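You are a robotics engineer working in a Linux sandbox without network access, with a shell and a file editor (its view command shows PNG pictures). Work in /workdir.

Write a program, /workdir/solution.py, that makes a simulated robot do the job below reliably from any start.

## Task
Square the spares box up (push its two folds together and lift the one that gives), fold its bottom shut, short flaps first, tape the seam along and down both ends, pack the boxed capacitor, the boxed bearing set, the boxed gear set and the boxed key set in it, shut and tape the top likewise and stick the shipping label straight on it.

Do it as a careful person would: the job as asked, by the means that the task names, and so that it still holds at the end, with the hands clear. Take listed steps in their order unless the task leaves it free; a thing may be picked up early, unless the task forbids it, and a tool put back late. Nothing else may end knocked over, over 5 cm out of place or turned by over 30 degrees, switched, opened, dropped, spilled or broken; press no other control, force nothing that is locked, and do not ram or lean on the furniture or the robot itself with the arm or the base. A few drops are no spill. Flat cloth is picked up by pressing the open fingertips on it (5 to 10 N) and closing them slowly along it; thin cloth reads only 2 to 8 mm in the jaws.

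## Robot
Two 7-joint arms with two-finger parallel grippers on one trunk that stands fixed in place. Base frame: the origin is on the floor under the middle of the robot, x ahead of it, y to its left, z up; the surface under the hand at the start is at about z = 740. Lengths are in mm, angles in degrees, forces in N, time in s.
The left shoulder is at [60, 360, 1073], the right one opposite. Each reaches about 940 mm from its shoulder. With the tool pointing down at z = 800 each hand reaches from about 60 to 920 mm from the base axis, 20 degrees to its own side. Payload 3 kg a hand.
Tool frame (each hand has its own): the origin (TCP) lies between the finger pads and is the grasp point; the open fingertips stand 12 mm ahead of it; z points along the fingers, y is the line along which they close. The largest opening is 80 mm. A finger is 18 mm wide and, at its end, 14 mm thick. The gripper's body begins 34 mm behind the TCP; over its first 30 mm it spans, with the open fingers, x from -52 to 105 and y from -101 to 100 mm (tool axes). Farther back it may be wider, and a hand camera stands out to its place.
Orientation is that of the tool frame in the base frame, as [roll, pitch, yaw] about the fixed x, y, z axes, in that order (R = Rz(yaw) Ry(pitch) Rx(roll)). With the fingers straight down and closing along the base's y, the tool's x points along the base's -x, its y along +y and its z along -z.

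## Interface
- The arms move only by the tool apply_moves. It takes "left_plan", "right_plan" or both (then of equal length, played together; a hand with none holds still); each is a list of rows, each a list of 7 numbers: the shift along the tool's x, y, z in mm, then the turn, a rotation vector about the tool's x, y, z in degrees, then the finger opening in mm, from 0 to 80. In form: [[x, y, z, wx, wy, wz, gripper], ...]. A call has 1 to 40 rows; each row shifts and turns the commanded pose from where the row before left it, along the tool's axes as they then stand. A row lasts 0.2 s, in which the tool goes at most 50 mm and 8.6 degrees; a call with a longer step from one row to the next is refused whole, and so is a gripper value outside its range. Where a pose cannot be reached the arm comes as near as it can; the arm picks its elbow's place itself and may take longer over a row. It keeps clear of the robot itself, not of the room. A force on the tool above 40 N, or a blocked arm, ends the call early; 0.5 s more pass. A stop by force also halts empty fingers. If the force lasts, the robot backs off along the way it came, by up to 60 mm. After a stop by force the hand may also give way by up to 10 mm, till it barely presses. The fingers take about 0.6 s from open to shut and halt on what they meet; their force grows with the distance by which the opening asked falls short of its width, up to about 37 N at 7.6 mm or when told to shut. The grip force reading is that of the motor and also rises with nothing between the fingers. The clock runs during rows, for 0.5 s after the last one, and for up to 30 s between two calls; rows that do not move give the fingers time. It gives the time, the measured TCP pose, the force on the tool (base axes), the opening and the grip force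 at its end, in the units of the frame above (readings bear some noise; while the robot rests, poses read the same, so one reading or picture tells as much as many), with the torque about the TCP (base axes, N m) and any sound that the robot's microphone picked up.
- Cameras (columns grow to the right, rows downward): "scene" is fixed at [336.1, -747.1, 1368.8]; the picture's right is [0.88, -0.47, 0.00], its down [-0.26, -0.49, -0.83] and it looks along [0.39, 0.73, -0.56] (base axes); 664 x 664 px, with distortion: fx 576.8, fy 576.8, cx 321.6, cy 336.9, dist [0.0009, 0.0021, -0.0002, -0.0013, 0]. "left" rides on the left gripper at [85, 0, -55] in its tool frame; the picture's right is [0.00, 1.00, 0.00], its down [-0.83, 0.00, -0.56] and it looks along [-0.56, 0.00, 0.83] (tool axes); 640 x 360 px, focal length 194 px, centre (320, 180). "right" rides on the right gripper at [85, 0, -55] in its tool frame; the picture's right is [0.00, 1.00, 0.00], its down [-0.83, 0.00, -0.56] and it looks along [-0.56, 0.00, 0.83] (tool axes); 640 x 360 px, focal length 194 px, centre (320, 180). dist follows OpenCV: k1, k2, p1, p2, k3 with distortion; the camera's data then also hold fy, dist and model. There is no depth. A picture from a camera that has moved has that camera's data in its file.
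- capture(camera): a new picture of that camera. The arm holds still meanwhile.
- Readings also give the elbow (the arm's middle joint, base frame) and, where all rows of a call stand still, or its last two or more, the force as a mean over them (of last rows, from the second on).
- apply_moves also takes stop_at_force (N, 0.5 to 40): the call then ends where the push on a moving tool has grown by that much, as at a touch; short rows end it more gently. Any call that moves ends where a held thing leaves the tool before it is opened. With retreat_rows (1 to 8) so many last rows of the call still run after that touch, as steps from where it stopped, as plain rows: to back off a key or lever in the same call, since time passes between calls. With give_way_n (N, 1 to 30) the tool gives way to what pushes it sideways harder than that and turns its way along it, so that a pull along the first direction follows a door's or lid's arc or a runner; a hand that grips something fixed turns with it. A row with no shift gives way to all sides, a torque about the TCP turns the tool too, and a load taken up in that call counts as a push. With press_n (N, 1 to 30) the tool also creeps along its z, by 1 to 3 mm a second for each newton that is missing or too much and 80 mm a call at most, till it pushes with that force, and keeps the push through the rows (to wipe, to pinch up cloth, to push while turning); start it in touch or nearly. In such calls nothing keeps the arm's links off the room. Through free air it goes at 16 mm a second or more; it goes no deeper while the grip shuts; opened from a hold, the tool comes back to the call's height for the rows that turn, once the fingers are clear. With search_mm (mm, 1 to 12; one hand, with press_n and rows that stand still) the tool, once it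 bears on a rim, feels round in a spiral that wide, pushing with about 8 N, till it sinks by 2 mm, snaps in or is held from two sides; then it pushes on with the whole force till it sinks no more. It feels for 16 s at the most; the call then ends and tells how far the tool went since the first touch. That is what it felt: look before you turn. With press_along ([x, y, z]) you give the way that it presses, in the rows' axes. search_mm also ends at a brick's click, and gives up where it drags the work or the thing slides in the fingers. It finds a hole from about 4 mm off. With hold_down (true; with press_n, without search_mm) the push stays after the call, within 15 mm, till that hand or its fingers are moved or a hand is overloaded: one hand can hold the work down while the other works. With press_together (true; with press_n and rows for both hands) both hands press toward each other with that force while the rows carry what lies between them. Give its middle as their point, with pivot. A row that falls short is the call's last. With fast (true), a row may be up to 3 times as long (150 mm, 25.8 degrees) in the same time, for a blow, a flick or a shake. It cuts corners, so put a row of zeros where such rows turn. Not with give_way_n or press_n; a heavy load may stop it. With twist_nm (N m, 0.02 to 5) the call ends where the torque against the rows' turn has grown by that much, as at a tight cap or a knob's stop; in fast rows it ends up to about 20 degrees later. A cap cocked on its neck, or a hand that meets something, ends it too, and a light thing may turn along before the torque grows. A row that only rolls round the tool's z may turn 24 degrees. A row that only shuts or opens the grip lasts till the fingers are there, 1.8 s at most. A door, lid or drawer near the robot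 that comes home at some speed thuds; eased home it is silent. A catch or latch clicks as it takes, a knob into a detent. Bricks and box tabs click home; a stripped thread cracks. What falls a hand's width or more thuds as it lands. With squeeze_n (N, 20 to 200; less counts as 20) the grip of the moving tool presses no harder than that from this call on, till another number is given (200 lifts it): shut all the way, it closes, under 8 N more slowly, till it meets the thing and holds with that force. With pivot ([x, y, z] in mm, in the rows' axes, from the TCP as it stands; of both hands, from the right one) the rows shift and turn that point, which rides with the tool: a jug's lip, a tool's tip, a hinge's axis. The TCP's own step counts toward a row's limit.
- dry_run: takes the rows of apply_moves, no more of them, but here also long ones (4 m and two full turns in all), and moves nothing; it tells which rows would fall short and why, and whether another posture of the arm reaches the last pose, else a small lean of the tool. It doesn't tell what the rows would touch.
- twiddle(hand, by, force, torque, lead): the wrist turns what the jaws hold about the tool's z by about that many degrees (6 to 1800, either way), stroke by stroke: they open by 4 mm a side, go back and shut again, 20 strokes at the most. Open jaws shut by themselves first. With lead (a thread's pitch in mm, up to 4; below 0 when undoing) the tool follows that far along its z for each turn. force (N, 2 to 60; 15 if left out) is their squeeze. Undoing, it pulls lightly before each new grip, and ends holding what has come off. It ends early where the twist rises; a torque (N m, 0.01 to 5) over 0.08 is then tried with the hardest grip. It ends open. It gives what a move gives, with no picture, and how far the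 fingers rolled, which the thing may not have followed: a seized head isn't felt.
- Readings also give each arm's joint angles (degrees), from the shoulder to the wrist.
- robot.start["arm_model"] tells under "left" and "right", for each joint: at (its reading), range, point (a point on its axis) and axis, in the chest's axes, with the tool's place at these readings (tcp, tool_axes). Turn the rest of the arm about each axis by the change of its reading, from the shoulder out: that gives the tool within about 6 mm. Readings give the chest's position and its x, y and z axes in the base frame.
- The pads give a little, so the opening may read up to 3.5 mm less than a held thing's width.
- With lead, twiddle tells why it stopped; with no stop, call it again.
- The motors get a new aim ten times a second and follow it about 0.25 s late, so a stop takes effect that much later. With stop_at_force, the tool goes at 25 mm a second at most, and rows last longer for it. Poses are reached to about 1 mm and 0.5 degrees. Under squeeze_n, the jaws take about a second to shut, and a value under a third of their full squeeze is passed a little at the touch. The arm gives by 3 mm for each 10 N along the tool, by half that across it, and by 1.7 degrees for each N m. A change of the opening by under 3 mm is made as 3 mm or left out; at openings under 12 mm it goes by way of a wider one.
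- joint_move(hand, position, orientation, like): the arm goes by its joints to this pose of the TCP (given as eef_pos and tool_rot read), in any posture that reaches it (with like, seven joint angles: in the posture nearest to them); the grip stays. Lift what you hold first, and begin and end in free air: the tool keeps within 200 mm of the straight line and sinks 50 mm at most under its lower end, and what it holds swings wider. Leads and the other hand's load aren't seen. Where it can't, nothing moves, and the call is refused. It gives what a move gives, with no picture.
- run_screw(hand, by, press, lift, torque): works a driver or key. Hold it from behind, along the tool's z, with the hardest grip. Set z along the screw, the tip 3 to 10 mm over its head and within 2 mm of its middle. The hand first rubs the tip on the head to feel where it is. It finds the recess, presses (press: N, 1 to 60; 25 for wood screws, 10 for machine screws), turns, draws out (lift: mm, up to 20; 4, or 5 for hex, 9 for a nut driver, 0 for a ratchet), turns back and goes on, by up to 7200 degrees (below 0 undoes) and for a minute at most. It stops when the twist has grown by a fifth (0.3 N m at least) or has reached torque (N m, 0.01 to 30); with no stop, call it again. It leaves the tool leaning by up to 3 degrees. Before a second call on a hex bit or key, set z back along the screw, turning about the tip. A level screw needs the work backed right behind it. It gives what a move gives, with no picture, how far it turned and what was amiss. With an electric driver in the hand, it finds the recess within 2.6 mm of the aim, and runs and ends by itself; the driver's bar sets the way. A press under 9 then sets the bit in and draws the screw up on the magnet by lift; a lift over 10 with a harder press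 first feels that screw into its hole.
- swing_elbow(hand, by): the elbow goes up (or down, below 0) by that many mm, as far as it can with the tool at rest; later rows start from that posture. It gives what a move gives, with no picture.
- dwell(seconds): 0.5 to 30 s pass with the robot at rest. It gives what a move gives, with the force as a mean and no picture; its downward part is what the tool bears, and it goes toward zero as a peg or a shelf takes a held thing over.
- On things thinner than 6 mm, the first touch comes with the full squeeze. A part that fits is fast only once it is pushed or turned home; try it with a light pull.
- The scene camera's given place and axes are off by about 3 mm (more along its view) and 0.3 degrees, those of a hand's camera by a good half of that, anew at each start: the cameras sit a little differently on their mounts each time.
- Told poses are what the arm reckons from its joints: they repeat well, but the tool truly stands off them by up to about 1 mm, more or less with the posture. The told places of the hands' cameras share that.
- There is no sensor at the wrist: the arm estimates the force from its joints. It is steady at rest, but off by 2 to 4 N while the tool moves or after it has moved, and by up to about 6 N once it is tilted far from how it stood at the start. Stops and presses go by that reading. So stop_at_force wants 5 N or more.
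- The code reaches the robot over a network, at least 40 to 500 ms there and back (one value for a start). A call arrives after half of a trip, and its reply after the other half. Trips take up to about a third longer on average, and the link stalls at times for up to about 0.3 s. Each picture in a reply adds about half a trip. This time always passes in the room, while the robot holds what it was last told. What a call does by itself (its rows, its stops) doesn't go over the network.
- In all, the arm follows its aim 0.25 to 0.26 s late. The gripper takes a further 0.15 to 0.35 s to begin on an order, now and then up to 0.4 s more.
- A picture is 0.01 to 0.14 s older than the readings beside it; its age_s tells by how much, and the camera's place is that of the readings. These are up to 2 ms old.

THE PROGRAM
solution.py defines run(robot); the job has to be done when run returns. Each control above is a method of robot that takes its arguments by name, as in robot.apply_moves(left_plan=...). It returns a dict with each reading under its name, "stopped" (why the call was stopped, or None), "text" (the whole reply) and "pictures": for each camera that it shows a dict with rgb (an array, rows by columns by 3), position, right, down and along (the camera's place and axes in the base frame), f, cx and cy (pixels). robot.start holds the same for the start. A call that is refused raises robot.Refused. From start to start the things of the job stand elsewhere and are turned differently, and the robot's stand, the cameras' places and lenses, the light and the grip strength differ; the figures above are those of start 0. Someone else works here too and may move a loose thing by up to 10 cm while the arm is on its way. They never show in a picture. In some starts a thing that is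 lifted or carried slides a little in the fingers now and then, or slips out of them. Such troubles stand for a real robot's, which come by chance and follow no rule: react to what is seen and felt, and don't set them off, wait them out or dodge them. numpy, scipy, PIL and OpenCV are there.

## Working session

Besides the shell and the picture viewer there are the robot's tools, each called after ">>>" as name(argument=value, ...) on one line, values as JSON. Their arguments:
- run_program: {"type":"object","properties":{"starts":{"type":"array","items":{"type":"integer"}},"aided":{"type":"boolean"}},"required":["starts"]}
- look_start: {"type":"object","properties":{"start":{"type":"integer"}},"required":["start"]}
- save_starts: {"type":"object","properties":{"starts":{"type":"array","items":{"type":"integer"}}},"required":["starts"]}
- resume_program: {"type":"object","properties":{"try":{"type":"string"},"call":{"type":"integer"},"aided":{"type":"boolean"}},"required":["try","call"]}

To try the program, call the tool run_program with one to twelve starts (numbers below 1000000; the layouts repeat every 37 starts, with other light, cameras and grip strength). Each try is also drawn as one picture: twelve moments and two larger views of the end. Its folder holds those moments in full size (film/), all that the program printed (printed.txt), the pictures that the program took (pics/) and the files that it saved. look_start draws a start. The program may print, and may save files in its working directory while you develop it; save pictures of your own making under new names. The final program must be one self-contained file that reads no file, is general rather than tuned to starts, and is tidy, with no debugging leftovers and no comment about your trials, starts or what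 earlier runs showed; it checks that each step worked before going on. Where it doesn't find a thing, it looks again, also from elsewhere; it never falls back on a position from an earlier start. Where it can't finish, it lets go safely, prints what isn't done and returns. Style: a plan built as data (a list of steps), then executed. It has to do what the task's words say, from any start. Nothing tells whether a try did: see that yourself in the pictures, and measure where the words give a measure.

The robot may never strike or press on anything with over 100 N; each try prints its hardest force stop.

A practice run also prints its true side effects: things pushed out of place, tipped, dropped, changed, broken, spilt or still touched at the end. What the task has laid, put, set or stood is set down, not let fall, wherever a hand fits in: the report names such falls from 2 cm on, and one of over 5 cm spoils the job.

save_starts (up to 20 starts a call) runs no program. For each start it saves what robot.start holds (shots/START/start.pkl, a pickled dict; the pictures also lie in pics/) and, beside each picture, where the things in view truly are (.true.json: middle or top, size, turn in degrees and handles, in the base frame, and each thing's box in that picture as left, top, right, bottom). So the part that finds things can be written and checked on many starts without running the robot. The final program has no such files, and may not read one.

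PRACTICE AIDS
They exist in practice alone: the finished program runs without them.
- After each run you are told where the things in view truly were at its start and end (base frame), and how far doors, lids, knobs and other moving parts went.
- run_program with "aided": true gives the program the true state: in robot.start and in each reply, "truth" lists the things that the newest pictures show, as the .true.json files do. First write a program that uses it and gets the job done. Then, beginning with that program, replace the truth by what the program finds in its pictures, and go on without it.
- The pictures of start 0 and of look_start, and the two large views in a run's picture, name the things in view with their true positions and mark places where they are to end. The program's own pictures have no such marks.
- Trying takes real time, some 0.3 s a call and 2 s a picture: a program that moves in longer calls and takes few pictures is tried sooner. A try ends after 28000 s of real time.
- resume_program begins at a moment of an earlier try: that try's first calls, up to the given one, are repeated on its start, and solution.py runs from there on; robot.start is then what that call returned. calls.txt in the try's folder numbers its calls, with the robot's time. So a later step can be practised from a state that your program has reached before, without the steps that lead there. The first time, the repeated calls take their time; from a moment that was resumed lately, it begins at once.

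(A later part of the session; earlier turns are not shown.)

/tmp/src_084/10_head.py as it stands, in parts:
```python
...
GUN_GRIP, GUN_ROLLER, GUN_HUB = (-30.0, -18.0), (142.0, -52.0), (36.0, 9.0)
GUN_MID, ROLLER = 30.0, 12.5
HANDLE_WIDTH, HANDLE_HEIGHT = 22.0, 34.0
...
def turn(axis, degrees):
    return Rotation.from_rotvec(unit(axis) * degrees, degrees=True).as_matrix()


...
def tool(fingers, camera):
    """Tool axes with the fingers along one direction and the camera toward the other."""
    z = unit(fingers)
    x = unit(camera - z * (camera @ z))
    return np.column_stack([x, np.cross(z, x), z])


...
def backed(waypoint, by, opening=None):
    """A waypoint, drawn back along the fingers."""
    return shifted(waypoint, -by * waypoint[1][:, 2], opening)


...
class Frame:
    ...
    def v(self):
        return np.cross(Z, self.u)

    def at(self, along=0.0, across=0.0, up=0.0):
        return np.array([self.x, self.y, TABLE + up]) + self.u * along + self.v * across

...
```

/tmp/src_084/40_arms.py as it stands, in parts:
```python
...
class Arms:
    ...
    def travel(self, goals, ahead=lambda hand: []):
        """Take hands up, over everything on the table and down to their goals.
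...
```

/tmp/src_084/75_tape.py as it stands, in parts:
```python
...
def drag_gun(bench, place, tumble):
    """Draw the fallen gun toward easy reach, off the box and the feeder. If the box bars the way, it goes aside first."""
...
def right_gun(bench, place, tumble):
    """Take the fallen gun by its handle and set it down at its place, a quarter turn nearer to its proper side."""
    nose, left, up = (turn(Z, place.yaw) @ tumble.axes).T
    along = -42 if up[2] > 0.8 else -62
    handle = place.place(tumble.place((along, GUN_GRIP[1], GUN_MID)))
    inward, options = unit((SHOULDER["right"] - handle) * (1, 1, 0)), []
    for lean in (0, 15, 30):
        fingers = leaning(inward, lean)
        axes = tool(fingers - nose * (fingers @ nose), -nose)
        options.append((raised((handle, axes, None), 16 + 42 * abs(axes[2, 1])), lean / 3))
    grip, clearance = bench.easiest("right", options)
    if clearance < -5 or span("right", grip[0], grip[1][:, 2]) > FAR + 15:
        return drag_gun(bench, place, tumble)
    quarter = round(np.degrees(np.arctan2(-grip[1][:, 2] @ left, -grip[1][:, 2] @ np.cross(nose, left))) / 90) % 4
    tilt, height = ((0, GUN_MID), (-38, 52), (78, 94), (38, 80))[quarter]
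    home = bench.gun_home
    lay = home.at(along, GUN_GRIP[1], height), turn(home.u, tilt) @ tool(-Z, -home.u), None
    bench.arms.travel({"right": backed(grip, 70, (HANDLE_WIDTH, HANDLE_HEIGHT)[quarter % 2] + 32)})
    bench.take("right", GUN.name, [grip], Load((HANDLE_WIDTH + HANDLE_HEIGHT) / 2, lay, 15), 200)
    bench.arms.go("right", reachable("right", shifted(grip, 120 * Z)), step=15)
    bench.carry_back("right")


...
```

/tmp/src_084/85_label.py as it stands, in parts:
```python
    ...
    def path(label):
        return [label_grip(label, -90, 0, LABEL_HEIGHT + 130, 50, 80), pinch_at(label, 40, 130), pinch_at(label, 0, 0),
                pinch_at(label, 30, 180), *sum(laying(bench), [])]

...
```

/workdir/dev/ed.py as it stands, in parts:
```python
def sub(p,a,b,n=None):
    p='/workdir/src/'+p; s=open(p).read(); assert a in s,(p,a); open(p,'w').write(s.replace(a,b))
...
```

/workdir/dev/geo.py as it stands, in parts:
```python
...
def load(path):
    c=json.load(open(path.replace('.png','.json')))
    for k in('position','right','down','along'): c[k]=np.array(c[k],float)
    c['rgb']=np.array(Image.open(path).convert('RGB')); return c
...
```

```bash
cd /workdir; awk '/^== 21/{f=1} f' runs/084_start132/log.txt | grep -v "fit " | cut -c1-260 | head -130
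```

```text
== 21 tape the top
335 t818.3 apply_moves cross:777<travel:799<shut_flaps:1678 | l [558.6 -98.1 967.1] F[-0.4 -0.2  0.6] w80.0 | r [ 470.2 -439.9 1099.7] F[-1.1 -0.1  0.9] w80.0
336 t820.3 apply_moves shut_flaps:1679<tape_seam:1739<outcome:2051 | l [558.7 -97.3 885.6] F[ 0.5 -0.4  2.2] w80.0 | r [ 470.2 -440.  1099.7] F[-0.1 -0.2  0.4] w80.0
337 t821.7 apply_moves shut_flaps:1680<tape_seam:1739<outcome:2051 | l [558.9 -97.6 873.9] F[ 0.1 -0.9  5.3] w59.7 | r [ 470.2 -440.  1099.7] F[-0.6 -0.4  0.4] w80.0
338 t823.6 apply_moves shut_flaps:1681<tape_seam:1739<outcome:2051 | l [559.1 -98.  859.5] F[-1.5 -0.6  8.5] w58.9 | r [ 470.1 -440.  1099.7] F[-0.9 -0.5  0.5] w80.0
339 t828.5 apply_moves cross:777<travel:799<peer:818 | l [558.9 -97.5 858.5] F[-2.2  0.4  6.3] w59.4 | r [ 674.  -539.9  898. ] F[ 1.2 -0.7  0.1] w80.0
340 t828.5 capture look:692<peer:819<see:962 right
341 t830.6 apply_moves take_gun:1481<tape_seam:1740<outcome:2051 | l [558.9 -97.5 858.5] F[-2.1  0.4  6.9] w59.4 | r [ 647.7 -531.5  823.2] F[ 0.4 -0.5  0.4] w56.0
342 t834.0 apply_moves take:905<take_gun:1482<tape_seam:1740 | l [558.9 -97.5 858.5] F[-3.   1.3  7.9] w59.4 | r [ 655.8 -535.1  768.2] F[-0.4  1.2  0.2] w56.0
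343 t835.9 apply_moves grip:744<take:907<take_gun:1482 | l [558.9 -97.5 858.5] F[-2.5  1.   7.1] w59.4 | r [ 655.3 -535.   768.5] F[ 0.5  0.2 -0.2] w22.0
344 t835.9 capture look:692<handle_pixels:1488<bring_gun:1686 right
345 t839.5 apply_moves bring_gun:1687<tape_seam:1743<outcome:2051 | l [559.  -97.6 862. ] F[-2.1  1.   4.6] w60.0 | r [ 655.7 -534.9  918.3] F[0.1 1.2 0.7] w0.0 STOP stopped in row 10 (right hand): the held thing left the tool; the commanded pose is now the me
      >> heard: thud
      >> stopped in row 10 (right hand): the held thing left the tool; the commanded pose is now the measured one
346 t840.4 apply_moves withdraw:1728<tape_seam:1745<outcome:2051 | l [559.  -97.6 862. ] F[-2.1  1.2  5. ] w60.0 | r [ 655.5 -534.1  933.3] F[ 0.6  0.4 -0.9] w0.0
347 t844.2 apply_moves withdraw:1729<tape_seam:1745<outcome:2051 | l [618.8 110.2 980.1] F[-0.9 -1.5 -0.2] w70.2 | r [ 655.7 -534.3  933.1] F[-0.2  0.2 -1.1] w0.0
348 t848.4 apply_moves withdraw:1730<tape_seam:1745<outcome:2051 | l [618.8 110.5 980.2] F[ 0.1 -0.6 -2.4] w70.2 | r [ 684.7 -395.4 1059.9] F[-0.3  0.1  4.1] w0.0
349 t849.7 apply_moves grip:744<get_clear:2037<outcome:2056 | l [618.8 110.4 980.2] F[ 0.1 -0.8 -2.2] w70.2 | r [ 684.7 -395.1 1060.2] F[0.2 0.2 3.9] w0.0
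350 t850.9 apply_moves get_clear:2041<outcome:2056<attempt:2062 | l [ 617.9  126.5 1005. ] F[-0.1 -1.6 -0.9] w70.2 | r [ 684.7 -395.  1060.1] F[-0.3  0.5  4.1] w0.0
351 t852.2 apply_moves rise:761<get_clear:2042<outcome:2056 | l [ 618.2  126.4 1065. ] F[ 1.  -1.5 -1. ] w70.2 | r [ 684.6 -395.1 1060.2] F[-1.2  0.6  3.6] w0.0
352 t856.4 apply_moves cross:777<travel:799<peer:818 | l [ 596.5   28.5 1114.9] F[-0.7 -0.7 -1.1] w80.0 | r [ 594.8 -220.6 1110.3] F[0.6 0.9 1.3] w79.8
353 t856.4 capture look:692<peer:819<views_of:937 left
354 t856.4 capture look:692<peer:819<views_of:937 right
355 t860.4 apply_moves cross:777<travel:799<park:813 | l [ 596.8   28.2 1114.7] F[-0.4 -0.8 -1.2] w80.0 | r [ 470.3 -440.6 1099.7] F[0.1 0.3 2.3] w79.8
356 t864.4 apply_moves cross:777<travel:799<peer:818 | l [472.6 -84.  959.3] F[-0.1 -0.5 -1.7] w80.0 | r [ 470.2 -440.7 1099.7] F[-0.2 -0.2  1.6] w79.8
357 t864.4 capture look:692<peer:819<is_taped:1758 left
358 t868.8 apply_moves cross:777<travel:799<peer:818 | l [ 470.2  190.3 1150.1] F[-1.  -1.3 -1.2] w80.0 | r [ 469.9 -290.  1149.8] F[ 0.5  0.9 -0.1] w79.8
359 t868.8 capture look:692<peer:819<views_from:933 left
360 t868.8 capture look:692<peer:819<views_from:933 right
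REFUSED joint_move it found no way there; nothing moved
361 t871.6 apply_moves travel:803<peer:818<views_of:937 | l [ 471.   339.5 1100.3] F[-1.8 -1.  -0.6] w80.0 | r [ 469.7 -290.2 1149.9] F[ 0.8  0.  -0.5] w79.8
362 t874.1 apply_moves travel:803<peer:818<views_of:937 | l [ 471.2  339.3 1100.2] F[-0.9 -0.5 -2.1] w80.0 | r [ 470.3 -439.1 1100.1] F[-1.2 -0.2  0.8] w79.8
363 t876.9 joint_move swing:766<travel:806<peer:818 | l [ 470.1  339.9 1100.3] F[-1.7 -0.8 -1.1] w80.0 | r [ 470.2 -439.  1100.2] F[-0.9 -0.4  0. ] w79.8
364 t880.9 apply_moves cross:777<travel:807<peer:818 | l [ 419.2 -253.2 1090. ] F[-0.8 -0.5 -1.9] w80.0 | r [ 470.2 -439.3 1100.2] F[-0.2 -0.8  0.6] w79.8
      >> left hand out of reach, approached as far as the arm can: row 16 (row 16: the arm would meet the other arm; short by 37.0 mm and 0.0 degrees)
365 t880.9 capture look:692<peer:819<views_of:937 left
366 t880.9 capture look:692<peer:819<views_of:937 right
367 t892.0 apply_moves cross:777<travel:799<park:813 | l [ 468.8  341.  1098.8] F[-0.3 -1.  -2.7] w80.0 | r [ 470.3 -438.9 1100.3] F[-1.  -0.9  0.7] w79.8
368 t895.0 apply_moves cross:777<travel:799<right_gun:1587 | l [ 469.3  340.6 1098.9] F[ 0.  -1.6 -2. ] w80.0 | r [ 562.1 -571.6  831.7] F[0.9 0.2 1.5] w53.9
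369 t899.5 apply_moves take:905<right_gun:1588<return_gun:1603 | l [ 469.6  340.4 1098.8] F[ 0.1 -1.4 -2. ] w80.0 | r [ 564.9 -570.9  760.9] F[ 1.2 -0.2  2.6] w53.9
370 t901.3 apply_moves grip:744<take:907<right_gun:1588 | l [ 469.6  340.3 1098.8] F[ 0.1 -1.2 -2.1] w80.0 | r [ 564.9 -570.7  761. ] F[ 1.4 -0.4  1.9] w22.0
371 t903.6 apply_moves right_gun:1589<return_gun:1603<tape_seam:1735 | l [ 469.7  340.2 1098.8] F[ 0.   0.8 -2.5] w80.0 | r [ 564.9 -571.   881.3] F[ 1. -1. -4.] w22.0
372 t907.6 apply_moves cross:777<travel:799<carry_back:927 | l [ 469.7  340.3 1098.8] F[-1.1  0.  -0.4] w80.0 | r [ 625.  -522.2 1140.4] F[ 1.4  1.5 -1.6] w22.0
373 t909.4 apply_moves put_back:919<carry_back:928<right_gun:1590 | l [ 469.4  340.6 1098.8] F[-1.9  0.1  0. ] w80.0 | r [ 626.9 -520.2  984.2] F[1.1 1.7 0.4] w22.0
374 t911.5 apply_moves put_back:920<carry_back:928<right_gun:1590 | l [ 469.6  340.4 1098.8] F[-1.5  1.1 -0.8] w80.0 | r [ 627.5 -519.9  858.5] F[-0.7  2.8 -0.3] w22.0
375 t914.5 apply_moves put_back:921<carry_back:928<right_gun:1590 | l [ 469.7  340.2 1098.8] F[-1.5  0.1 -1. ] w80.0 | r [ 627.  -520.8  833.5] F[0.2 1.9 1.6] w22.0 STOP stopped in row 10 (right hand): the force on the tool changed by as much as was asked; the
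      >> stopped in row 10 (right hand): the force on the tool changed by as much as was asked; the commanded pose now lies on the row's line, as far along as the tool got
376 t916.5 apply_moves grip:744<release:913<put_back:922 | l [ 469.6  340.3 1098.8] F[-1.6  0.2 -1.2] w80.0 | r [ 626.7 -520.3  833.2] F[-0.1  1.7  2.6] w58.0
377 t918.1 apply_moves put_back:923<carry_back:928<right_gun:1590 | l [ 469.7  340.4 1098.7] F[-1.3 -0.1 -1.5] w80.0 | r [ 598.8 -583.4  849.6] F[-0.2  2.4  3.3] w58.0
378 t922.5 apply_moves cross:777<travel:799<peer:818 | l [ 470.6  189.6 1151.4] F[-1.3  0.5 -2.1] w80.0 | r [ 475.7 -288.2 1151.8] F[0.1 1.8 1. ] w80.0
379 t922.5 capture look:692<peer:819<views_from:933 left
380 t922.5 capture look:692<peer:819<views_from:933 right
381 t927.6 apply_moves cross:777<travel:799<peer:818 | l [ 501.2 -234.8 1091.2] F[-0.4 -0.2 -1.3] w80.0 | r [ 679.4 -764.8 1088.5] F[-0.4 -0.2  0.9] w80.0
382 t927.6 capture look:692<peer:819<views_of:937 left
383 t927.6 capture look:692<peer:819<views_of:937 right
384 t939.5 apply_moves cross:777<travel:799<park:813 | l [ 469.5  339.9 1098.2] F[ 0.5 -0.2 -2.3] w80.0 | r [ 679.2 -765.1 1088.6] F[-1.   0.2  1.2] w80.0
385 t942.6 joint_move swing:766<travel:798<right_gun:1587 | l [ 469.4  340.1 1098.2] F[-0.4 -0.6 -1.8] w80.0 | r [ 642.  -575.6 1059.4] F[-1.7 -0.3  1.3] w80.0
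386 t944.8 apply_moves cross:777<travel:799<right_gun:1587 | l [ 469.3  340.2 1098.2] F[ 0.2  0.1 -0.8] w80.0 | r [ 692.  -518.9  987.2] F[0.2 0.7 1.1] w66.1
      >> right hand out of reach, approached as far as the arm can: row 6 (row 6: the arm is stretched; short by 28.0 mm and 0.0 degrees)
387 t948.1 apply_moves travel:803<right_gun:1587<return_gun:1603 | l [ 469.4  340.  1098.2] F[-0.8  0.  -1.5] w80.0 | r [ 471.1 -439.1 1100.4] F[-0.8  1.4  0.4] w80.0
388 t950.2 joint_move swing:766<travel:806<right_gun:1587 | l [ 469.5  339.9 1098.1] F[-0.5 -0.1 -1.5] w80.0 | r [ 470.7 -439.8 1100.2] F[-0.5  1.6  0.4] w80.0
389 t953.5 apply_moves cross:777<travel:807<right_gun:1587 | l [ 469.5  340.  1098.1] F[ 0.4 -2.  -1.2] w80.0 | r [ 691.6 -518.   986.8] F[-2.1 -1.5  1.3] w66.1
      >> right hand out of reach, approached as far as the arm can: row 9 (row 9: the arm is stretched; short by 29.0 mm and 0.0 degrees)
390 t955.2 apply_moves grip:744<get_clear:2037<outcome:2056 | l [ 469.5  340.  1098.2] F[ 0.3 -1.9 -1.4] w80.0 | r [ 691.6 -518.1  986.9] F[-2.  -1.7  1.5] w66.1
391 t956.3 apply_moves get_clear:2041<outcome:2056<attempt:2062 | l [ 469.4  339.9 1098.2] F[-0.7 -1.6 -0.7] w80.0 | r [ 692.1 -517.   987.5] F[-1.2 -2.   0.1] w66.1
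      >> right hand out of reach, approached as far as the arm can: row 1 (row 1: the arm is stretched; short by 14.0 mm and 0.0 degrees)
392 t957.9 apply_moves rise:761<travel:797<peer:818 | l [ 469.3  340.1 1098.2] F[-1.5  0.4 -1.9] w80.0 | r [ 648.8 -512.4 1060.8] F[-1.8  0.5 -0.6] w66.1
393 t960.5 joint_move swing:766<travel:798<peer:818 | l [ 469.4  340.  1098.1] F[-0.6 -1.1 -1.9] w80.0 | r [ 596.2 -291.8 1110.3] F[-0.8 -1.2  1.4] w66.1
394 t963.4 apply_moves cross:777<travel:799<peer:818 | l [ 596.7   28.4 1111.4] F[-1.2 -0.3 -1.1] w80.0 | r [ 596.3 -221.3 1109.8] F[-0.5  0.   1.8] w80.0
395 t963.4 capture look:692<peer:819<views_of:937 left
396 t963.4 capture look:692<peer:819<views_of:937 right
397 t967.2 apply_moves cross:777<travel:799<park:813 | l [ 596.5   28.4 1111.4] F[ 0.5  0.3 -2.6] w80.0 | r [ 470.1 -439.9 1100.5] F[0.6 0.3 0.9] w80.0
398 t971.2 apply_moves cross:777<travel:799<peer:818 | l [471.6 -84.3 959.5] F[-2.1  0.  -1.7] w80.0 | r [ 470.  -439.8 1100.4] F[-0.1 -0.2  1.3] w80.0
399 t971.2 capture look:692<peer:819<is_taped:1758 left
400 t976.3 apply_moves cross:777<travel:799<peer:818 | l [ 469.7  190.8 1149. ] F[ 0.4 -1.5 -1.8] w80.0 | r [ 469.5 -289.9 1149.4] F[-0.7  0.7  0.5] w80.0
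401 t976.3 capture look:692<peer:819<views_from:933 left
402 t976.3 capture look:692<peer:819<views_from:933 right
403 t980.9 apply_moves cross:777<travel:799<peer:818 | l [ 503.2 -234.  1092. ] F[ 0.2 -1.1 -1.2] w80.0 | r [ 681.1 -763.  1089.7] F[-0.2  0.2  0.5] w80.0
404 t980.9 capture look:692<peer:819<views_of:937 left
405 t980.9 capture look:692<peer:819<views_of:937 right
406 t993.7 apply_moves cross:777<travel:799<park:813 | l [ 469.9  340.3 1098.9] F[ 0.8  0.1 -1.1] w80.0 | r [ 681.3 -762.8 1089.8] F[-0.8  0.   0.9] w80.0
407 t996.9 joint_move swing:766<travel:798<right_gun:1587 | l [ 469.8  340.4 1098.9] F[-0.4 -0.4 -0.6] w80.0 | r [ 642.4 -574.3 1060.1] F[ 0.1 -1.3  0.7] w80.0
408 t999.7 apply_moves cross:777<travel:799<right_gun:1587 | l [ 469.8  340.5 1098.9] F[ 0.6  0.6 -1.7] w80.0 | r [ 692.2 -517.   985.5] F[-2.1 -2.   0.4] w66.1
      >> right hand out of reach, approached as far as the arm can: row 6 (row 6: the arm is stretched; short by 25.0 mm and 0.0 degrees)
409 t1002.8 apply_moves travel:803<right_gun:1587<return_gun:1603 | l [ 469.8  340.2 1098.6] F[-0.7 -0.8 -2.3] w80.0 | r [ 471.  -441.1 1100.3] F[-1.9 -1.4 -1.5] w80.0
410 t1005.4 joint_move swing:766<travel:806<right_gun:1587 | l [ 470.   340.2 1098.6] F[ 0.5 -0.8 -0.1] w80.0 | r [ 470.1 -440.4 1099.8] F[ 0.3  0.8 -0.8] w80.0
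411 t1008.5 apply_moves cross:777<travel:807<right_gun:1587 | l [ 469.9  340.3 1098.6] F[ 0.3 -1.3 -1.8] w80.0 | r [ 692.7 -517.1  985.6] F[-0.8  2.1 -0.7] w66.1
      >> right hand out of reach, approached as far as the arm can: row 9 (row 9: the arm is stretched; short by 25.0 mm and 0.0 degrees)
412 t1009.9 apply_moves grip:744<get_clear:2037<outcome:2056 | l [ 469.9  340.2 1098.6] F[ 0.1 -1.2 -1.7] w80.0 | r [ 692.6 -517.4  985.7] F[-0.8  2.3 -0.9] w66.1
413 t1010.8 apply_moves get_clear:2041<outcome:2056<attempt:2062 | l [ 469.9  340.2 1098.6] F[ 0.  -1.4 -2. ] w80.0 | r [ 692.5 -517.4  986.9] F[-0.3  2.1 -1.1] w66.1
      >> right hand out of reach, approached as far as the arm can: row 1 (row 1: the arm is stretched; short by 14.0 mm and 0.0 degrees)
414 t1012.5 apply_moves rise:761<travel:797<peer:818 | l [ 469.7  340.3 1098.7] F[-0.7 -0.8 -0.8] w80.0 | r [ 649.5 -511.9 1059.6] F[-0.5  0.8  0.7] w66.1
415 t1015.0 joint_move swing:766<travel:798<peer:818 | l [ 469.9  340.2 1098.6] F[-0.8 -1.3 -1.6] w80.0 | r [ 595.  -291.6 1109.7] F[1.  0.3 1.1] w66.1
416 t1017.8 apply_moves cross:777<travel:799<peer:818 | l [ 596.    28.  1110.1] F[ 0.8  0.4 -1.4] w80.0 | r [ 595.2 -221.8 1110.2] F[ 1.  -0.9  2.5] w80.0
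417 t1017.8 capture look:692<peer:819<views_of:937 left
418 t1017.8 capture look:692<peer:819<views_of:937 right
419 t1022.4 apply_moves cross:777<travel:799<park:813 | l [ 595.6   28.8 1110.3] F[-0.3 -0.1 -2.1] w80.0 | r [ 470.4 -438.9 1099.6] F[-0.4 -0.2  1.8] w80.0
420 t1026.5 apply_moves cross:777<travel:799<peer:818 | l [472.4 -83.7 959.9] F[-1.  -1.6 -1.8] w80.0 | r [ 470.5 -439.  1099.5] F[-0.1 -0.6  1.9] w80.0
421 t1026.5 capture look:692<peer:819<is_taped:1758 left
422 t1031.0 apply_moves cross:777<travel:799<peer:818 | l [ 469.4  190.5 1149.5] F[ 0.2 -0.9 -2.1] w80.0 | r [ 469.8 -290.1 1150.7] F[0.1 0.6 2. ] w80.0
423 t1031.0 capture look:692<peer:819<views_from:933 left
424 t1031.0 capture look:692<peer:819<views_from:933 right
425 t1035.6 apply_moves cross:777<travel:799<peer:818 | l [ 503.4 -234.2 1091.2] F[-0.3 -1.7 -1.7] w80.0 | r [ 681.9 -762.3 1089.5] F[0.3 1.2 0.3] w80.0
426 t1035.6 capture look:692<peer:819<views_of:937 left
427 t1035.6 capture look:692<peer:819<views_of:937 right
428 t1048.2 apply_moves cross:777<travel:799<park:813 | l [ 470.2  340.4 1098.2] F[ 0.5 -1.  -1.5] w80.0 | r [ 682.1 -761.9 1089.1] F[ 2.3 -0.5  0.7] w80.0
429 t1051.4 joint_move swing:766<travel:798<right_gun:1587 | l [ 470.2  340.2 1098.2] F[-0.8 -0.3 -1.4] w80.0 | r [ 643.6 -574.4 1060.3] F[-1.5  0.  -0.3] w80.0
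430 t1053.8 apply_moves cross:777<travel:799<right_gun:1587 | l [ 470.2  340.2 1098.2] F[-0.9 -0.5 -1.5] w80.0 | r [ 691.8 -517.1  989.5] F[-1.6  0.7 -0.2] w66.1
      >> right hand out of reach, approached as far as the arm can: row 6 (row 6: the arm is stretched; short by 30.0 mm and 0.0 degrees)
431 t1056.2 apply_moves travel:803<right_gun:1587<return_gun:1603 | l [ 470.5  340.  1098.2] F[-0.8 -0.6 -1.4] w80.0 | r [ 469.5 -440.1 1100.6] F[-2.7 -0.1  0.6] w80.0
432 t1057.5 joint_move swing:766<travel:806<right_gun:1587 | l [ 470.4  340.4 1098.5] F[-0.6 -1.1 -1.6] w80.0 | r [ 469.9 -440.  1099.7] F[-2.9 -1.1  0.9] w80.0
433 t1060.6 apply_moves cross:777<travel:807<right_gun:1587 | l [ 470.3  340.5 1098.5] F[ 0.5 -1.4 -1.5] w80.0 | r [ 692.5 -516.4  984.4] F[-1.5  0.3  0.2] w66.1
      >> right hand out of reach, approached as far as the arm can: row 9 (row 9: the arm is stretched; short by 26.0 mm and 0.0 degrees)
434 t1062.1 apply_moves grip:744<get_clear:2037<outcome:2056 | l [ 470.3  340.5 1098.5] F[ 0.3 -1.2 -1.4] w80.0 | r [ 692.5 -516.5  984.6] F[-1.7  0.5  0. ] w66.1
435 t1063.1 apply_moves get_clear:2041<outcome:2056<attempt:2062 | l [ 470.4  340.4 1098.6] F[ 0.4 -1.1 -1.5] w80.0 | r [ 692.9 -515.6  985.7] F[-1.8  0.6 -0.2] w66.1
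      >> right hand out of reach, approached as far as the arm can: row 1 (row 1: the arm is stretched; short by 13.0 mm and 0.0 degrees)
436 t1065.4 apply_moves rise:761<travel:797<peer:818 | l [ 470.5  340.3 1098.5] F[ 0.   0.  -1.4] w80.0 | r [ 650.5 -510.8 1058.6] F[-2.   0.2  0.2] w66.1
437 t1068.8 joint_move swing:766<travel:798<peer:818 | l [ 470.4  340.4 1098.5] F[ 0.  -1.2 -1.2] w80.0 | r [ 595.3 -291.7 1109.2] F[0.3 2.  1.3] w66.1
438 t1071.7 apply_moves cross:777<travel:799<peer:818 | l [ 595.4   27.8 1111.5] F[-1.  -0.4 -1.9] w80.0 | r [ 595.1 -221.2 1110. ] F[-0.3 -1.2  1.7] w80.0
439 t1071.7 capture look:692<peer:819<views_of:937 left
440 t1071.7 capture look:692<peer:819<views_of:937 right
441 t1075.6 apply_moves cross:777<travel:799<park:813 | l [ 594.9   28.2 1111.7] F[ 0.1 -0.2 -1.6] w80.0 | r [ 470.1 -440.5 1099.9] F[ 0.3 -1.5  2.8] w80.0
442 t1079.6 apply_moves cross:777<travel:799<peer:818 | l [472.4 -83.6 960.8] F[-0.8 -0.9 -0.5] w80.0 | r [ 470.2 -440.  1100. ] F[ 0.7 -1.   1.4] w80.0
443 t1079.6 capture look:692<peer:819<is_taped:1758 left
444 t1084.0 apply_moves cross:777<travel:799<peer:818 | l [ 470.2  190.7 1148.7] F[ 0.3  0.1 -2.4] w80.0 | r [ 470.1 -289.2 1150.2] F[ 2.1 -1.1  0.7] w80.0
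445 t1084.0 capture look:692<peer:819<views_from:933 left
446 t1084.0 capture look:692<peer:819<views_from:933 right
447 t1088.8 joint_move swing:766<travel:798<peer:818 | l [ 470.3  190.5 1148.8] F[ 0.  -1.4 -2.4] w80.0 | r [ 649.8 -808.9 1089.5] F[-1.2 -1.1  0.5] w80.0
448 t1092.4 apply_moves cross:777<travel:799<peer:818 | l [ 502.5 -234.1 1090.9] F[-0.3  0.3 -1.8] w80.0 | r [ 681.9 -763.2 1089.8] F[-0.7 -2.3  1.2] w80.0
449 t1092.4 capture look:692<peer:819<views_of:937 left
```

View /workdir/runs/084_start132/film.png

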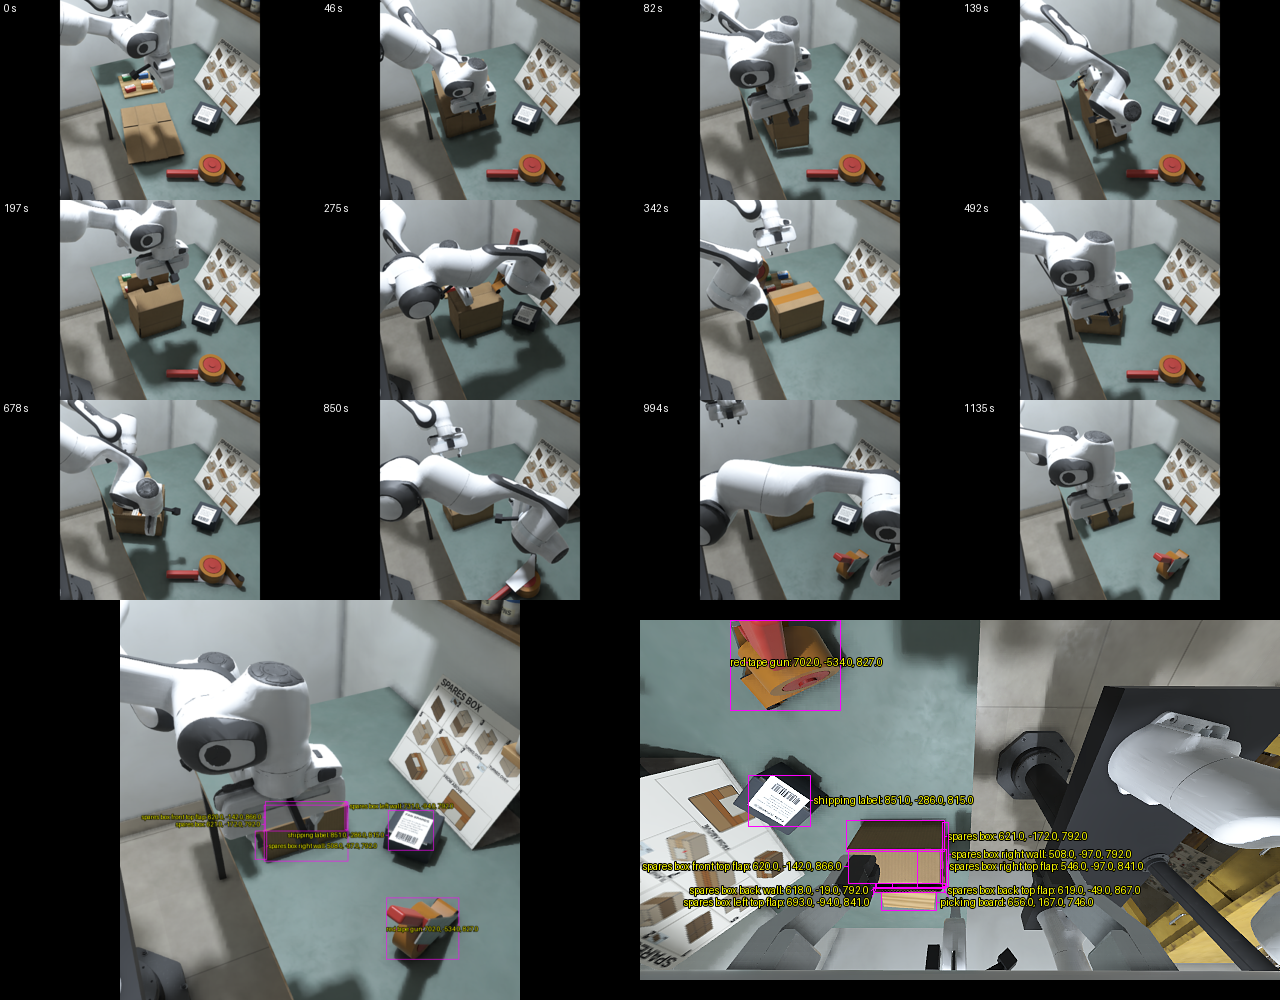

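```bash
cd /workdir; python3 - <<'E'
import sys; sys.path.insert(0,'dev')
from ed import sub
sub('75_tape.py','''    tilt, height = ((0, GUN_MID), (-38, 52), (78, 94), (38, 80))[quarter]
    home = bench.gun_home
    lay = home.at(along, GUN_GRIP[1], height), turn(home.u, tilt) @ tool(-Z, -home.u), None
    bench.arms.travel({"right": backed(grip, 70, (HANDLE_WIDTH, HANDLE_HEIGHT)[quarter % 2] + 32)})
''','''    tilt, height, nearer = ((0, GUN_MID, 0), (-38, 52, 0), (78, 94, 70), (38, 80, 0))[quarter]
    home = bench.gun_home
    lay = home.at(along - nearer, GUN_GRIP[1], height), turn(home.u, tilt) @ tool(-Z, -home.u), None
    try:
        bench.arms.travel({"right": backed(grip, 70, (HANDLE_WIDTH, HANDLE_HEIGHT)[quarter % 2] + 32)})
    except Refusal:
        return drag_gun(bench, place, tumble)
''')
E
python3 - <<'E'
import pickle
L=pickle.load(open('/workdir/dev/layouts.pkl','rb'))
print(sorted((round(v['tape gun'][0]-v['edge']),round(v['tape gun'][0]),round(v['tape gun'][2])) for v in L.values()))
E
dev/build.sh dev 99 5 084_start132 21; awk '/^== 23/{f=1} f' runs/084_start145/log.txt | grep -n STOP | cut -c1-250; grep -n "STOP" runs/084_start145/log.txt | grep -v "changed by as much" | cut -c1-330
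```

```text
[(140, 626, -23), (145, 630, 14), (161, 546, -24), (168, 603, -11), (182, 668, -4), (186, 572, -12), (188, 573, -9), (192, 627, -20), (192, 676, 4), (192, 676, 22), (193, 678, 1), (193, 678, 5), (194, 628, -7), (196, 531, -6), (198, 633, 1), (199, 684, 1), (199, 684, 2), (200, 536, 1), (200, 634, 1), (200, 735, 1), (203, 738, 1), (204, 639, 0), (213, 648, 8), (215, 600, 19), (233, 618, -11), (236, 722, 7), (242, 627, -6), (244, 628, 3), (248, 633, 10), (254, 688, -12), (268, 652, -3), (272, 657, 2), (278, 764, -10), (280, 765, 12), (284, 770, 20), (300, 686, 11), (302, 687, -24)]
resume 084_start132 call 334
31:21 t38.7 apply_moves follow:1198<open_box:1211<outcome:2051 | l [563.1   1.2 831.6] F[-0.6  2.9  0. ] w0.0 | r [ 558.5 -374.2  768.6] F[ 1.4 -3.  -1. ] w0.0 STOP stopped in row 5 (right hand): the force on the tool passed its limit at 40 N (the readings are from after the stop); the commanded pose is now the measured one
```

>>> resume_program(try="084_start132", call=334)

```text
start 132: the program ran to its end; ended at 1181 s after 168 calls; force stops 0; side effects: none; picture: runs/085_start132/film.png
truly, at the start (base frame, mm): spares box middle [597.0, -134.0, 742.0], turned -102.0 degrees; boxed capacitor middle [713.0, 216.0, 767.0], turned 170.0 degrees; spares box inside top [553.0, -125.0, 818.0], turned -102.0 degrees; boxed bearing set middle [612.0, 233.0, 766.0], turned 176.0 degrees; boxed gear set middle [698.0, 112.0, 769.0], turned 166.0 degrees; boxed key set middle [596.0, 119.0, 765.0], turned -178.0 degrees; shipping label middle [851.0, -286.0, 815.0], turned -52.0 degrees; spares box back wall middle [566.0, -280.0, 751.0], turned to 178.0 degrees (shut 90.0, open 0.0); spares box back top flap middle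 [653.0, -298.0, 751.0], turned to 0.0 degrees (shut 90.0, open 0.0); picking board middle [656.0, 167.0, 746.0], turned 173.0 degrees; spares box right wall middle [559.0, -315.0, 744.0], turned to 2.0 degrees (shut 90.0, open 0.0); spares box right top flap middle [642.0, -332.0, 744.0], turned to -0.0 degrees (shut 90.0, open 0.0); spares box back bottom flap middle [480.0, -262.0, 751.0], turned to 0.0 degrees (shut 90.0, open 0.0); spares box right bottom flap middle [476.0, -297.0, 744.0], turned to -0.0 degrees (shut 90.0, open 0.0); spares box front top flap middle [684.0, -152.0, 742.0], turned to 0.0 degrees (shut 90.0, open 0.0); spares box left wall middle [604.0, -99.0, 748.0], turned to 2.0 degrees (shut 90.0, open 0.0)
truly, at the end (base frame, mm): spares box middle [622.0, -173.0, 792.0], turned -179.0 degrees; shipping label middle [623.0, -129.0, 845.0], turned -89.0 degrees; spares box front top flap middle [621.0, -135.0, 843.0], turned to 90.2 degrees (shut 90.0, open 0.0); spares box back top flap middle [619.0, -58.0, 843.0], turned to 90.1 degrees (shut 90.0, open 0.0); spares box right top flap middle [546.0, -98.0, 839.0], turned to 89.9 degrees (shut 90.0, open 0.0); spares box left top flap middle [694.0, -95.0, 839.0], turned to 89.9 degrees (shut 90.0, open 0.0); spares box back wall middle [618.0, -20.0, 792.0], turned to 90.2 degrees (shut 90.0, open 0.0); spares box right wall middle [508.0, -98.0, 792.0], turned to 89.8 degrees (shut 90.0, open 0.0); spares box left wall middle [732.0, -94.0, 792.0], turned to 89.8 degrees (shut 90.0, open 0.0); picking board middle [656.0, 167.0, 746.0], turned 173.0 degrees; label feeder middle [872.0, -270.0, 777.0], turned -52.0 degrees
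truly, parts that move: spares box back wall turns from 90 (shut) to 0 (open) degrees: 178 at the start, 46 to 178 on the way, 90.2 at the end; spares box back top flap turns from 90 (shut) to 0 (open) degrees: 0 at the start, -60.7 to 90.2 on the way, 90.1 at the end; spares box right wall turns from 90 (shut) to 0 (open) degrees: 2 at the start, 2 to 134 on the way, 89.8 at the end; spares box right top flap turns from 90 (shut) to 0 (open) degrees: -0 at the start, -0.9 to 114.7 on the way, 89.9 at the end; spares box back bottom flap turns from 90 (shut) to 0 (open) degrees: 0 at the start, -10 to 90.1 on the way, 90 at the end; spares box right bottom flap turns from 90 (shut) to 0 (open) degrees: -0 at the start, -2 to 114.7 on the way, 89.7 at the end; spares box front top flap turns from 90 (shut) to 0 (open) degrees: 0 at the start, -61.2 to 90.3 on the way, 90.2 at the end; spares box left wall turns from 90 (shut) to 0 (open) degrees: 2 at the start, 2 to 134 on the way, 89.8 at the end
tape the top: the right hand stopped (stopped in row 10 (right hand): the held thing left the tool; the commanded pose is now the measured one)
end 24@480 stick the labe t1180
```

```bash
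cd /workdir; cat src/70_flaps.py src/80_pack.py src/85_label.py
```

```text
# ---------------------------------------------------------------------------- folding

def arc(start, end, radius, clearance):
    """Places (inward, up) from a hinge for a fingertip that folds its flap through some angles."""
    return [(radius * sin(angle) - clearance * cos(angle), radius * cos(angle) + clearance * sin(angle))
            for angle in steps(start, end, 10)]


def fold_short_flaps(bench):
    """Fold both short flaps at once, well past level, so that they spring back less."""
    arms, box = bench.arms, bench.box.facing(-90)

    def tip(hand, inward, up):
        outward = -SIDE[hand] * box.u
        point = box.at(up=bench.mid + SHORT_HINGE + up) + outward * (HALF_LONG - inward)
        return tips_at(point, leaning(outward, 48), -box.v, 0)

    arms.travel_both(lambda hand: tip(hand, -60, 110))
    arms.both(lambda hand: [tip(hand, -36, 45)], step=25)
    arms.both(lambda hand: [tip(hand, *place) for place in arc(-15, 116, 42, 10)], step=10, rest=2)
    arms.wait(15)
    arms.both(lambda hand: [tip(hand, 20, 40), tip(hand, -10, 110)], step=25)


def are_short_flaps_in(bench):
    return bench.see_box(short=(0, 65)).short > 22


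def long_flap_tip(bench, hand, inward, up, lean=55, opening=50):
    """The waypoint of a hand at a place (inward, up) from the hinge of the long flap on its side."""
    outward = SIDE[hand] * bench.box.v
    point = bench.box.at(up=bench.mid + LONG_HINGE + up) + outward * (HALF_WIDE - inward)
    return tips_at(point, leaning(outward, lean), outward, opening)


def fold_right_flap(bench):
    """Hold both short flaps down with the open left hand and fold the first long flap over them."""
    arms, left, right = bench.arms, *(partial(long_flap_tip, bench, hand) for hand in HANDS)
    arms.travel({"left": left(27, 110, 0, 80), "right": right(-70, 130)})
    arms.move({"left": [left(27, 40, 0, 80)], "right": [right(-50, 58)]}, step=25)
    arms.go("left", left(27, -10, 0, 80), step=8)
    arms.go("left", left(27, -27, 0, 80), step=4)
    arms.go("right", *[right(*place) for place in arc(-25, 85, 58, 9)], step=6, rest=2)
    arms.go("left", left(27, 110, 0, 80), step=25)
    arms.go("right", right(10, 50), right(-30, 130), step=25)


def is_right_flap_in(bench):
    return bench.see_box(short=(85,), right=(5, 45)).right > 30


def fold_left_flap(bench):
    """Back the box with the left hand, hold it by pressing the first long flap shut, and fold the second one."""
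    arms, left = bench.arms, partial(long_flap_tip, bench, "left")
    right = partial(long_flap_tip, bench, "right", lean=10)
    arms.travel({"left": left(-70, 130), "right": right(35, 110)})
    arms.move({"left": [left(-50, 58), left(-25, 15)], "right": [right(35, 80), right(35, 60)]}, step=25)
    arms.go("left", left(-12, 8), step=6)
    arms.go("right", right(35, 12), step=8)
    arms.go("right", right(35, -3), step=3, rest=2)
    arms.go("left", left(-25, 30), *[left(*place) for place in arc(-10, 85, 58, 9)], left(50, 8), step=6, rest=10)
    arms.move({"left": [left(10, 50), left(-30, 130)], "right": [right(20, 60), right(-30, 130)]}, step=25)


def is_left_flap_in(bench):
    return bench.see_box(short=(85,), right=(50,), left=(5, 28, 50)).left > 37


# ---------------------------------------------------------------------------- packing

def open_wide(bench, stray=None):
    """Slide the box near the parts, clear of a stray one, and bend its long flaps outward, out of the hand's way."""
    slide_box(bench, bench.packing_spot(stray), spreads=(62, 38))


def is_wide_open(bench):
    form = bench.see_box(right=(-35, 0), left=(-35, 0))
    return max(form.right, form.left) < -14


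def crowding(bench, grip):
    """By how much the open fingers at a waypoint come too near to the neighbouring parts."""
    position, axes, opening = grip
    return max(0.0, 12 - bench.room([position + side * (opening / 2 + 7) * axes[:, 1] for side in (-1, 1)]))


def part_grip(bench, carton, place, deep):
    """The waypoint that holds a carton by its upper edges near one end, or deep, and its clearance from the box."""
    (length, width, height), inward = carton.size, unit((SHOULDER["left"] - place.at()) * (1, 1, 0))
    end = length / 2 - 10
    holds = [(place.u, end, width + 24, 0)]
    if deep:
        holds = [(place.u, 0, width + 34, 0), (place.u, end, width + 24, 8), (place.v, 0, length + 24, 6)]
    options = []
    for (heading, ahead, opening, cost), side, lean in product(holds, (1, -1), (0, 7, 14, 21)):
        axes = turn(np.cross(Z, inward), lean) @ tool(leaning(-side * heading, 5), side * heading)
        tips = place.at(up=carton.foot + (max(7, height - 25) if deep else height - 10)) + side * heading * ahead
        grip = tips_at(tips, axes[:, 2], axes[:, 0], min(80, opening))
        options.append((grip, cost + lean / 3 + angle_between(bench.arms.aim["left"][1], axes) / 30 + 3 * crowding(bench, grip)))
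    return bench.easiest("left", options)


def reach_part(bench, part, deep):
    """Find a part and bring the open hand over it. If the box is in the way, it is first slid aside.

    Returns the carton, its place and the waypoint of the grip.
    """
    arms = bench.arms

    def stance(carton, place):
        if part_grip(bench, carton, place, deep)[1] < -8 and bench.packing_spot(place).distance(bench.box) > 20:
            open_wide(bench, place)
            is_wide_open(bench)
            arms.park("right")
        return shifted(part_grip(bench, carton, place, deep)[0], (135 if deep else 120) * Z, 80)

    carton, place = bench.see_part(part, stance)
    grip, _ = part_grip(bench, carton, place, deep)
    if angle_between(arms.aim["left"][1], grip[1]) > 40:
        arms.travel({"left": shifted(grip, 120 * Z)})
    arms.go("left", shifted(grip, (45 if deep else 35) * Z, grip[2]), step=25)
    return carton, place, shifted(grip)


def fetch_part(bench, part):
    """A part that could not be packed may lie askew or hemmed in: take it deep and set it down flat on the board."""
    arms, board = bench.arms, bench.places[TRAY.name]
    carton, place, grip = reach_part(bench, part, deep=True)
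    slot = max(board.place(rectangle(100, 110, BOARD_SIZE[2])),
               key=lambda slot: min(bench.room([slot]), 70) - 0.1 * np.linalg.norm(slot - SHOULDER["left"]))
    way = slot - place.at(up=carton.foot)
    arms.go("left", grip, step=3, stop_at_force=7)
    arms.grip(["left"], 0, squeeze_n=20)
    if arms.width("left") < 20:
        raise Trouble(f"the hand missed the {part.name}")
    grip, home = arms.aim["left"], shifted(arms.aim["left"], way)
    bench.loads["left"] = Load(arms.width("left") + 1, home)
    free = all(bench.clearance("left", shifted(grip, share * way + 55 * Z), arms.joints("left")) > -8
               for share in steps(0.2, 1, 0.2))
    lift = (55 if free else 220) * Z
    arms.go("left", shifted(grip, lift), shifted(home, lift), shifted(home, 15 * Z), step=12)
    arms.go("left", shifted(home, -15 * Z), step=3, stop_at_force=7)
    bench.release("left", 20)
    arms.go("left", shifted(arms.aim["left"], 70 * Z), step=20)


def take_part(bench, part):
    arms, again = bench.arms, part in bench.handled
    if again:
        fetch_part(bench, part)
    carton, _, grip = reach_part(bench, part, deep=False)
    bench.handled.add(part)
    if crowding(bench, arms.aim["left"]) > 3 and not again:
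        raise Trouble(f"the {part.name} is hemmed in")
    bench.take("left", part.name, [grip], Load(carton.size[1], grip), 20)
    arms.go("left", shifted(grip, 60 * Z), step=15)


def lower_part(bench, part):
    """Go down the middle of the box, tip the hand toward the part's quarter and set the part down there."""
    arms, box = bench.arms, bench.box.facing(PACKING_YAW)
    camera = -part.across * box.v

    def slot(up, tipped=0.0, across=8.0):
        axes = turn(box.v, -part.along * 14 * tipped) @ tool(leaning(-camera, 5), camera)
        return box.at(part.along * 17 * tipped, part.across * across, up), axes, None

    way_in = [slot(225), slot(120), slot(105, 0.5), slot(90, 1), slot(75, 1, 13)]
    arms.travel({"left": way_in[0]})
    if not bench.holds("left"):
        raise Trouble(f"the {part.name} has left the hand")
    if arms.go("left", *way_in[1:], step=5, spin=2, stop_at_force=9):
        raise Trouble("the hand met the box on its way in")
    for _ in range(2):
        if arms.aim["left"][0][2] > TABLE + 62:
            arms.go("left", slot(62, 1, 16), slot(51, 1, 16), step=2, stop_at_force=5)
    bench.release("left", 9)
    bench.stowed.add(part)
    arms.go("left", *way_in[:0:-1], step=6)
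    arms.go("left", way_in[0], step=20)


def pack(bench, part):
    bench.arms.park("right")
    take_part(bench, part)
    bench.watch_box("right")
    lower_part(bench, part)


def is_packed(bench, part):
    """The part is no longer outside, and it shows on the box's floor: in its quarter, or elsewhere by its colour."""
    bench.see_box()
    box, levels = bench.box.facing(PACKING_YAW), np.array([[30], [bench.mid + LID]])
    quarter = box.place([[(part.along * a, part.across * b, 30) for a in range(10, 106, 4)] for b in range(8, 72, 4)])
    cover = np.nan_to_num([view.read(view.carton(part.colour), quarter) for view in bench.views]).max(axis=0).mean()
    rays = [view.points(view.pixels(blob), levels)
            for view in bench.views for blob in blobs(view, view.tinted(part.colour, 0.3), 30, 50)]
    return part in bench.stowed and (cover > 0.23 or any(box.holds(ray, 2 * HALF_LONG, 2 * HALF_WIDE + 10) for ray in rays))


# ---------------------------------------------------------------------------- labelling

def label_grip(frame, along, across, up, pitch, opening=None):
    """The waypoint of the right hand, pointing along a frame and down, with its jaws one above the other."""
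    return frame.at(along, across, up), tool(frame.u * cos(pitch) - Z * sin(pitch), -frame.v), opening


def laying(bench):
    """Stages of the right hand's way: to above the lid, down to it, off the label and away."""
    box, lid = bench.box.facing(0), bench.mid + LID + 2
    stages = ([(-20, 170, 70), (-7, 150, 42), (-7, 105, 42)],
              [(-7, 88, 42), (-9, 78, 42), (-22, 65, 42), (-32, 50, 45), (-38, 35, 48)],
              [(-47, 42, 48), (-64, 56, 48)],
              [(-110, 110, 48), (-130, 150, 48)])
    return [[label_grip(box, along, LABEL_ACROSS, lid + up, pitch) for along, up, pitch in stage] for stage in stages]


def take_label(bench):
    """Pinch the end of the label that juts from the feeder, and peel it off upward."""
    arms = bench.arms
    arms.park("left")
    arms.headroom = 255
    bench.loads.clear()

    def pinch_at(label, back, up, opening=None):
        return label_grip(label, 9 - LABEL_LONG / 2 - back, 0, LABEL_HEIGHT + up, 46, opening)

    def path(label):
        return [label_grip(label, -90, 0, LABEL_HEIGHT + 130, 50, 80), pinch_at(label, 40, 130), pinch_at(label, 0, 0),
                pinch_at(label, 30, 180), *sum(laying(bench), [])]

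    label = bench.see(FEEDER, "right", path)
    grip = partial(pinch_at, label)
    arms.go("right", grip(40, 130, 36), grip(28, 55), step=25)
    if arms.go("right", grip(24, 27), grip(0, 2), step=5, stop_at_force=8):
        raise Trouble("the hand met something at the feeder")
    for closing in ((0, 4, 22), (-2, 10, 13), (-5, 17, 6), (-6, 21, 0), (-6, 23, 0)):
        with suppress(Loss):
            arms.go("right", grip(*closing), step=3, rest=1)
    bench.loads["right"] = Load(1)
    arms.go("right", grip(-6, 75), step=5)
    arms.go("right", grip(30, 180), step=12)


def is_label_taken(bench):
    view = bench.arms.look("right")
    _, quality = fit([(view, view.label())], LABEL, bench.places[FEEDER.name], (110, 110), 30, 8)
    return bench.holds("right") and quality < 0.7


def lay_label(bench):
    """Let the label's free end down on the lid, hold it there and draw the fingers off the other end."""
    arms, box, lid = bench.arms, bench.box.facing(0), bench.mid + LID + 2
    above, down, off, away = laying(bench)

    def left(along, up, across=LABEL_ACROSS + 10):
        return tips_at(box.at(along, across, lid + up), leaning(unit(box.u + 3.3 * box.v), 31), box.v, 0)

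    arms.go("right", above[0], step=30)
    arms.travel({"left": left(45, 110, 110)})
    arms.go("right", *above, step=25)
    arms.go("right", *down, step=3)
    arms.go("left", left(48, 60, 60), left(43, 20), step=20)
    arms.go("left", left(43, -5), step=3, rest=1)
    bench.release("right", 11)
    arms.go("right", *off, step=2)
    arms.go("right", *away, step=20)
    arms.park("right")
    for along in (0, -43):
        arms.go("left", shifted(arms.aim["left"], 20 * Z), left(along, 15), step=15)
        arms.go("left", left(along, -5), step=4, rest=1)
    arms.go("left", shifted(arms.aim["left"], 40 * Z), step=10)


def stick_label(bench):
    if bench.holds("right"):
        bench.watch_box("left")
        lay_label(bench)


def is_labelled(bench):
    """The label lies wholly on the lid, and straight."""
    if bench.holds("right"):
        return False
    bench.see_box()
    box, shape = bench.box.facing(0), [rectangle(LABEL_LONG, LABEL_WIDE, bench.mid + LID)]
    evidence = [(view, view.label()) for view in bench.views]
    label, quality = fit(evidence, shape, box, (70, 70), 45)
    label = refine(evidence, lambda: shape, label)[0]
    return quality > 0.5 and abs(label.yaw - box.yaw) < 8 and box.holds(label.place(shape[0]), 232, 162)
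```

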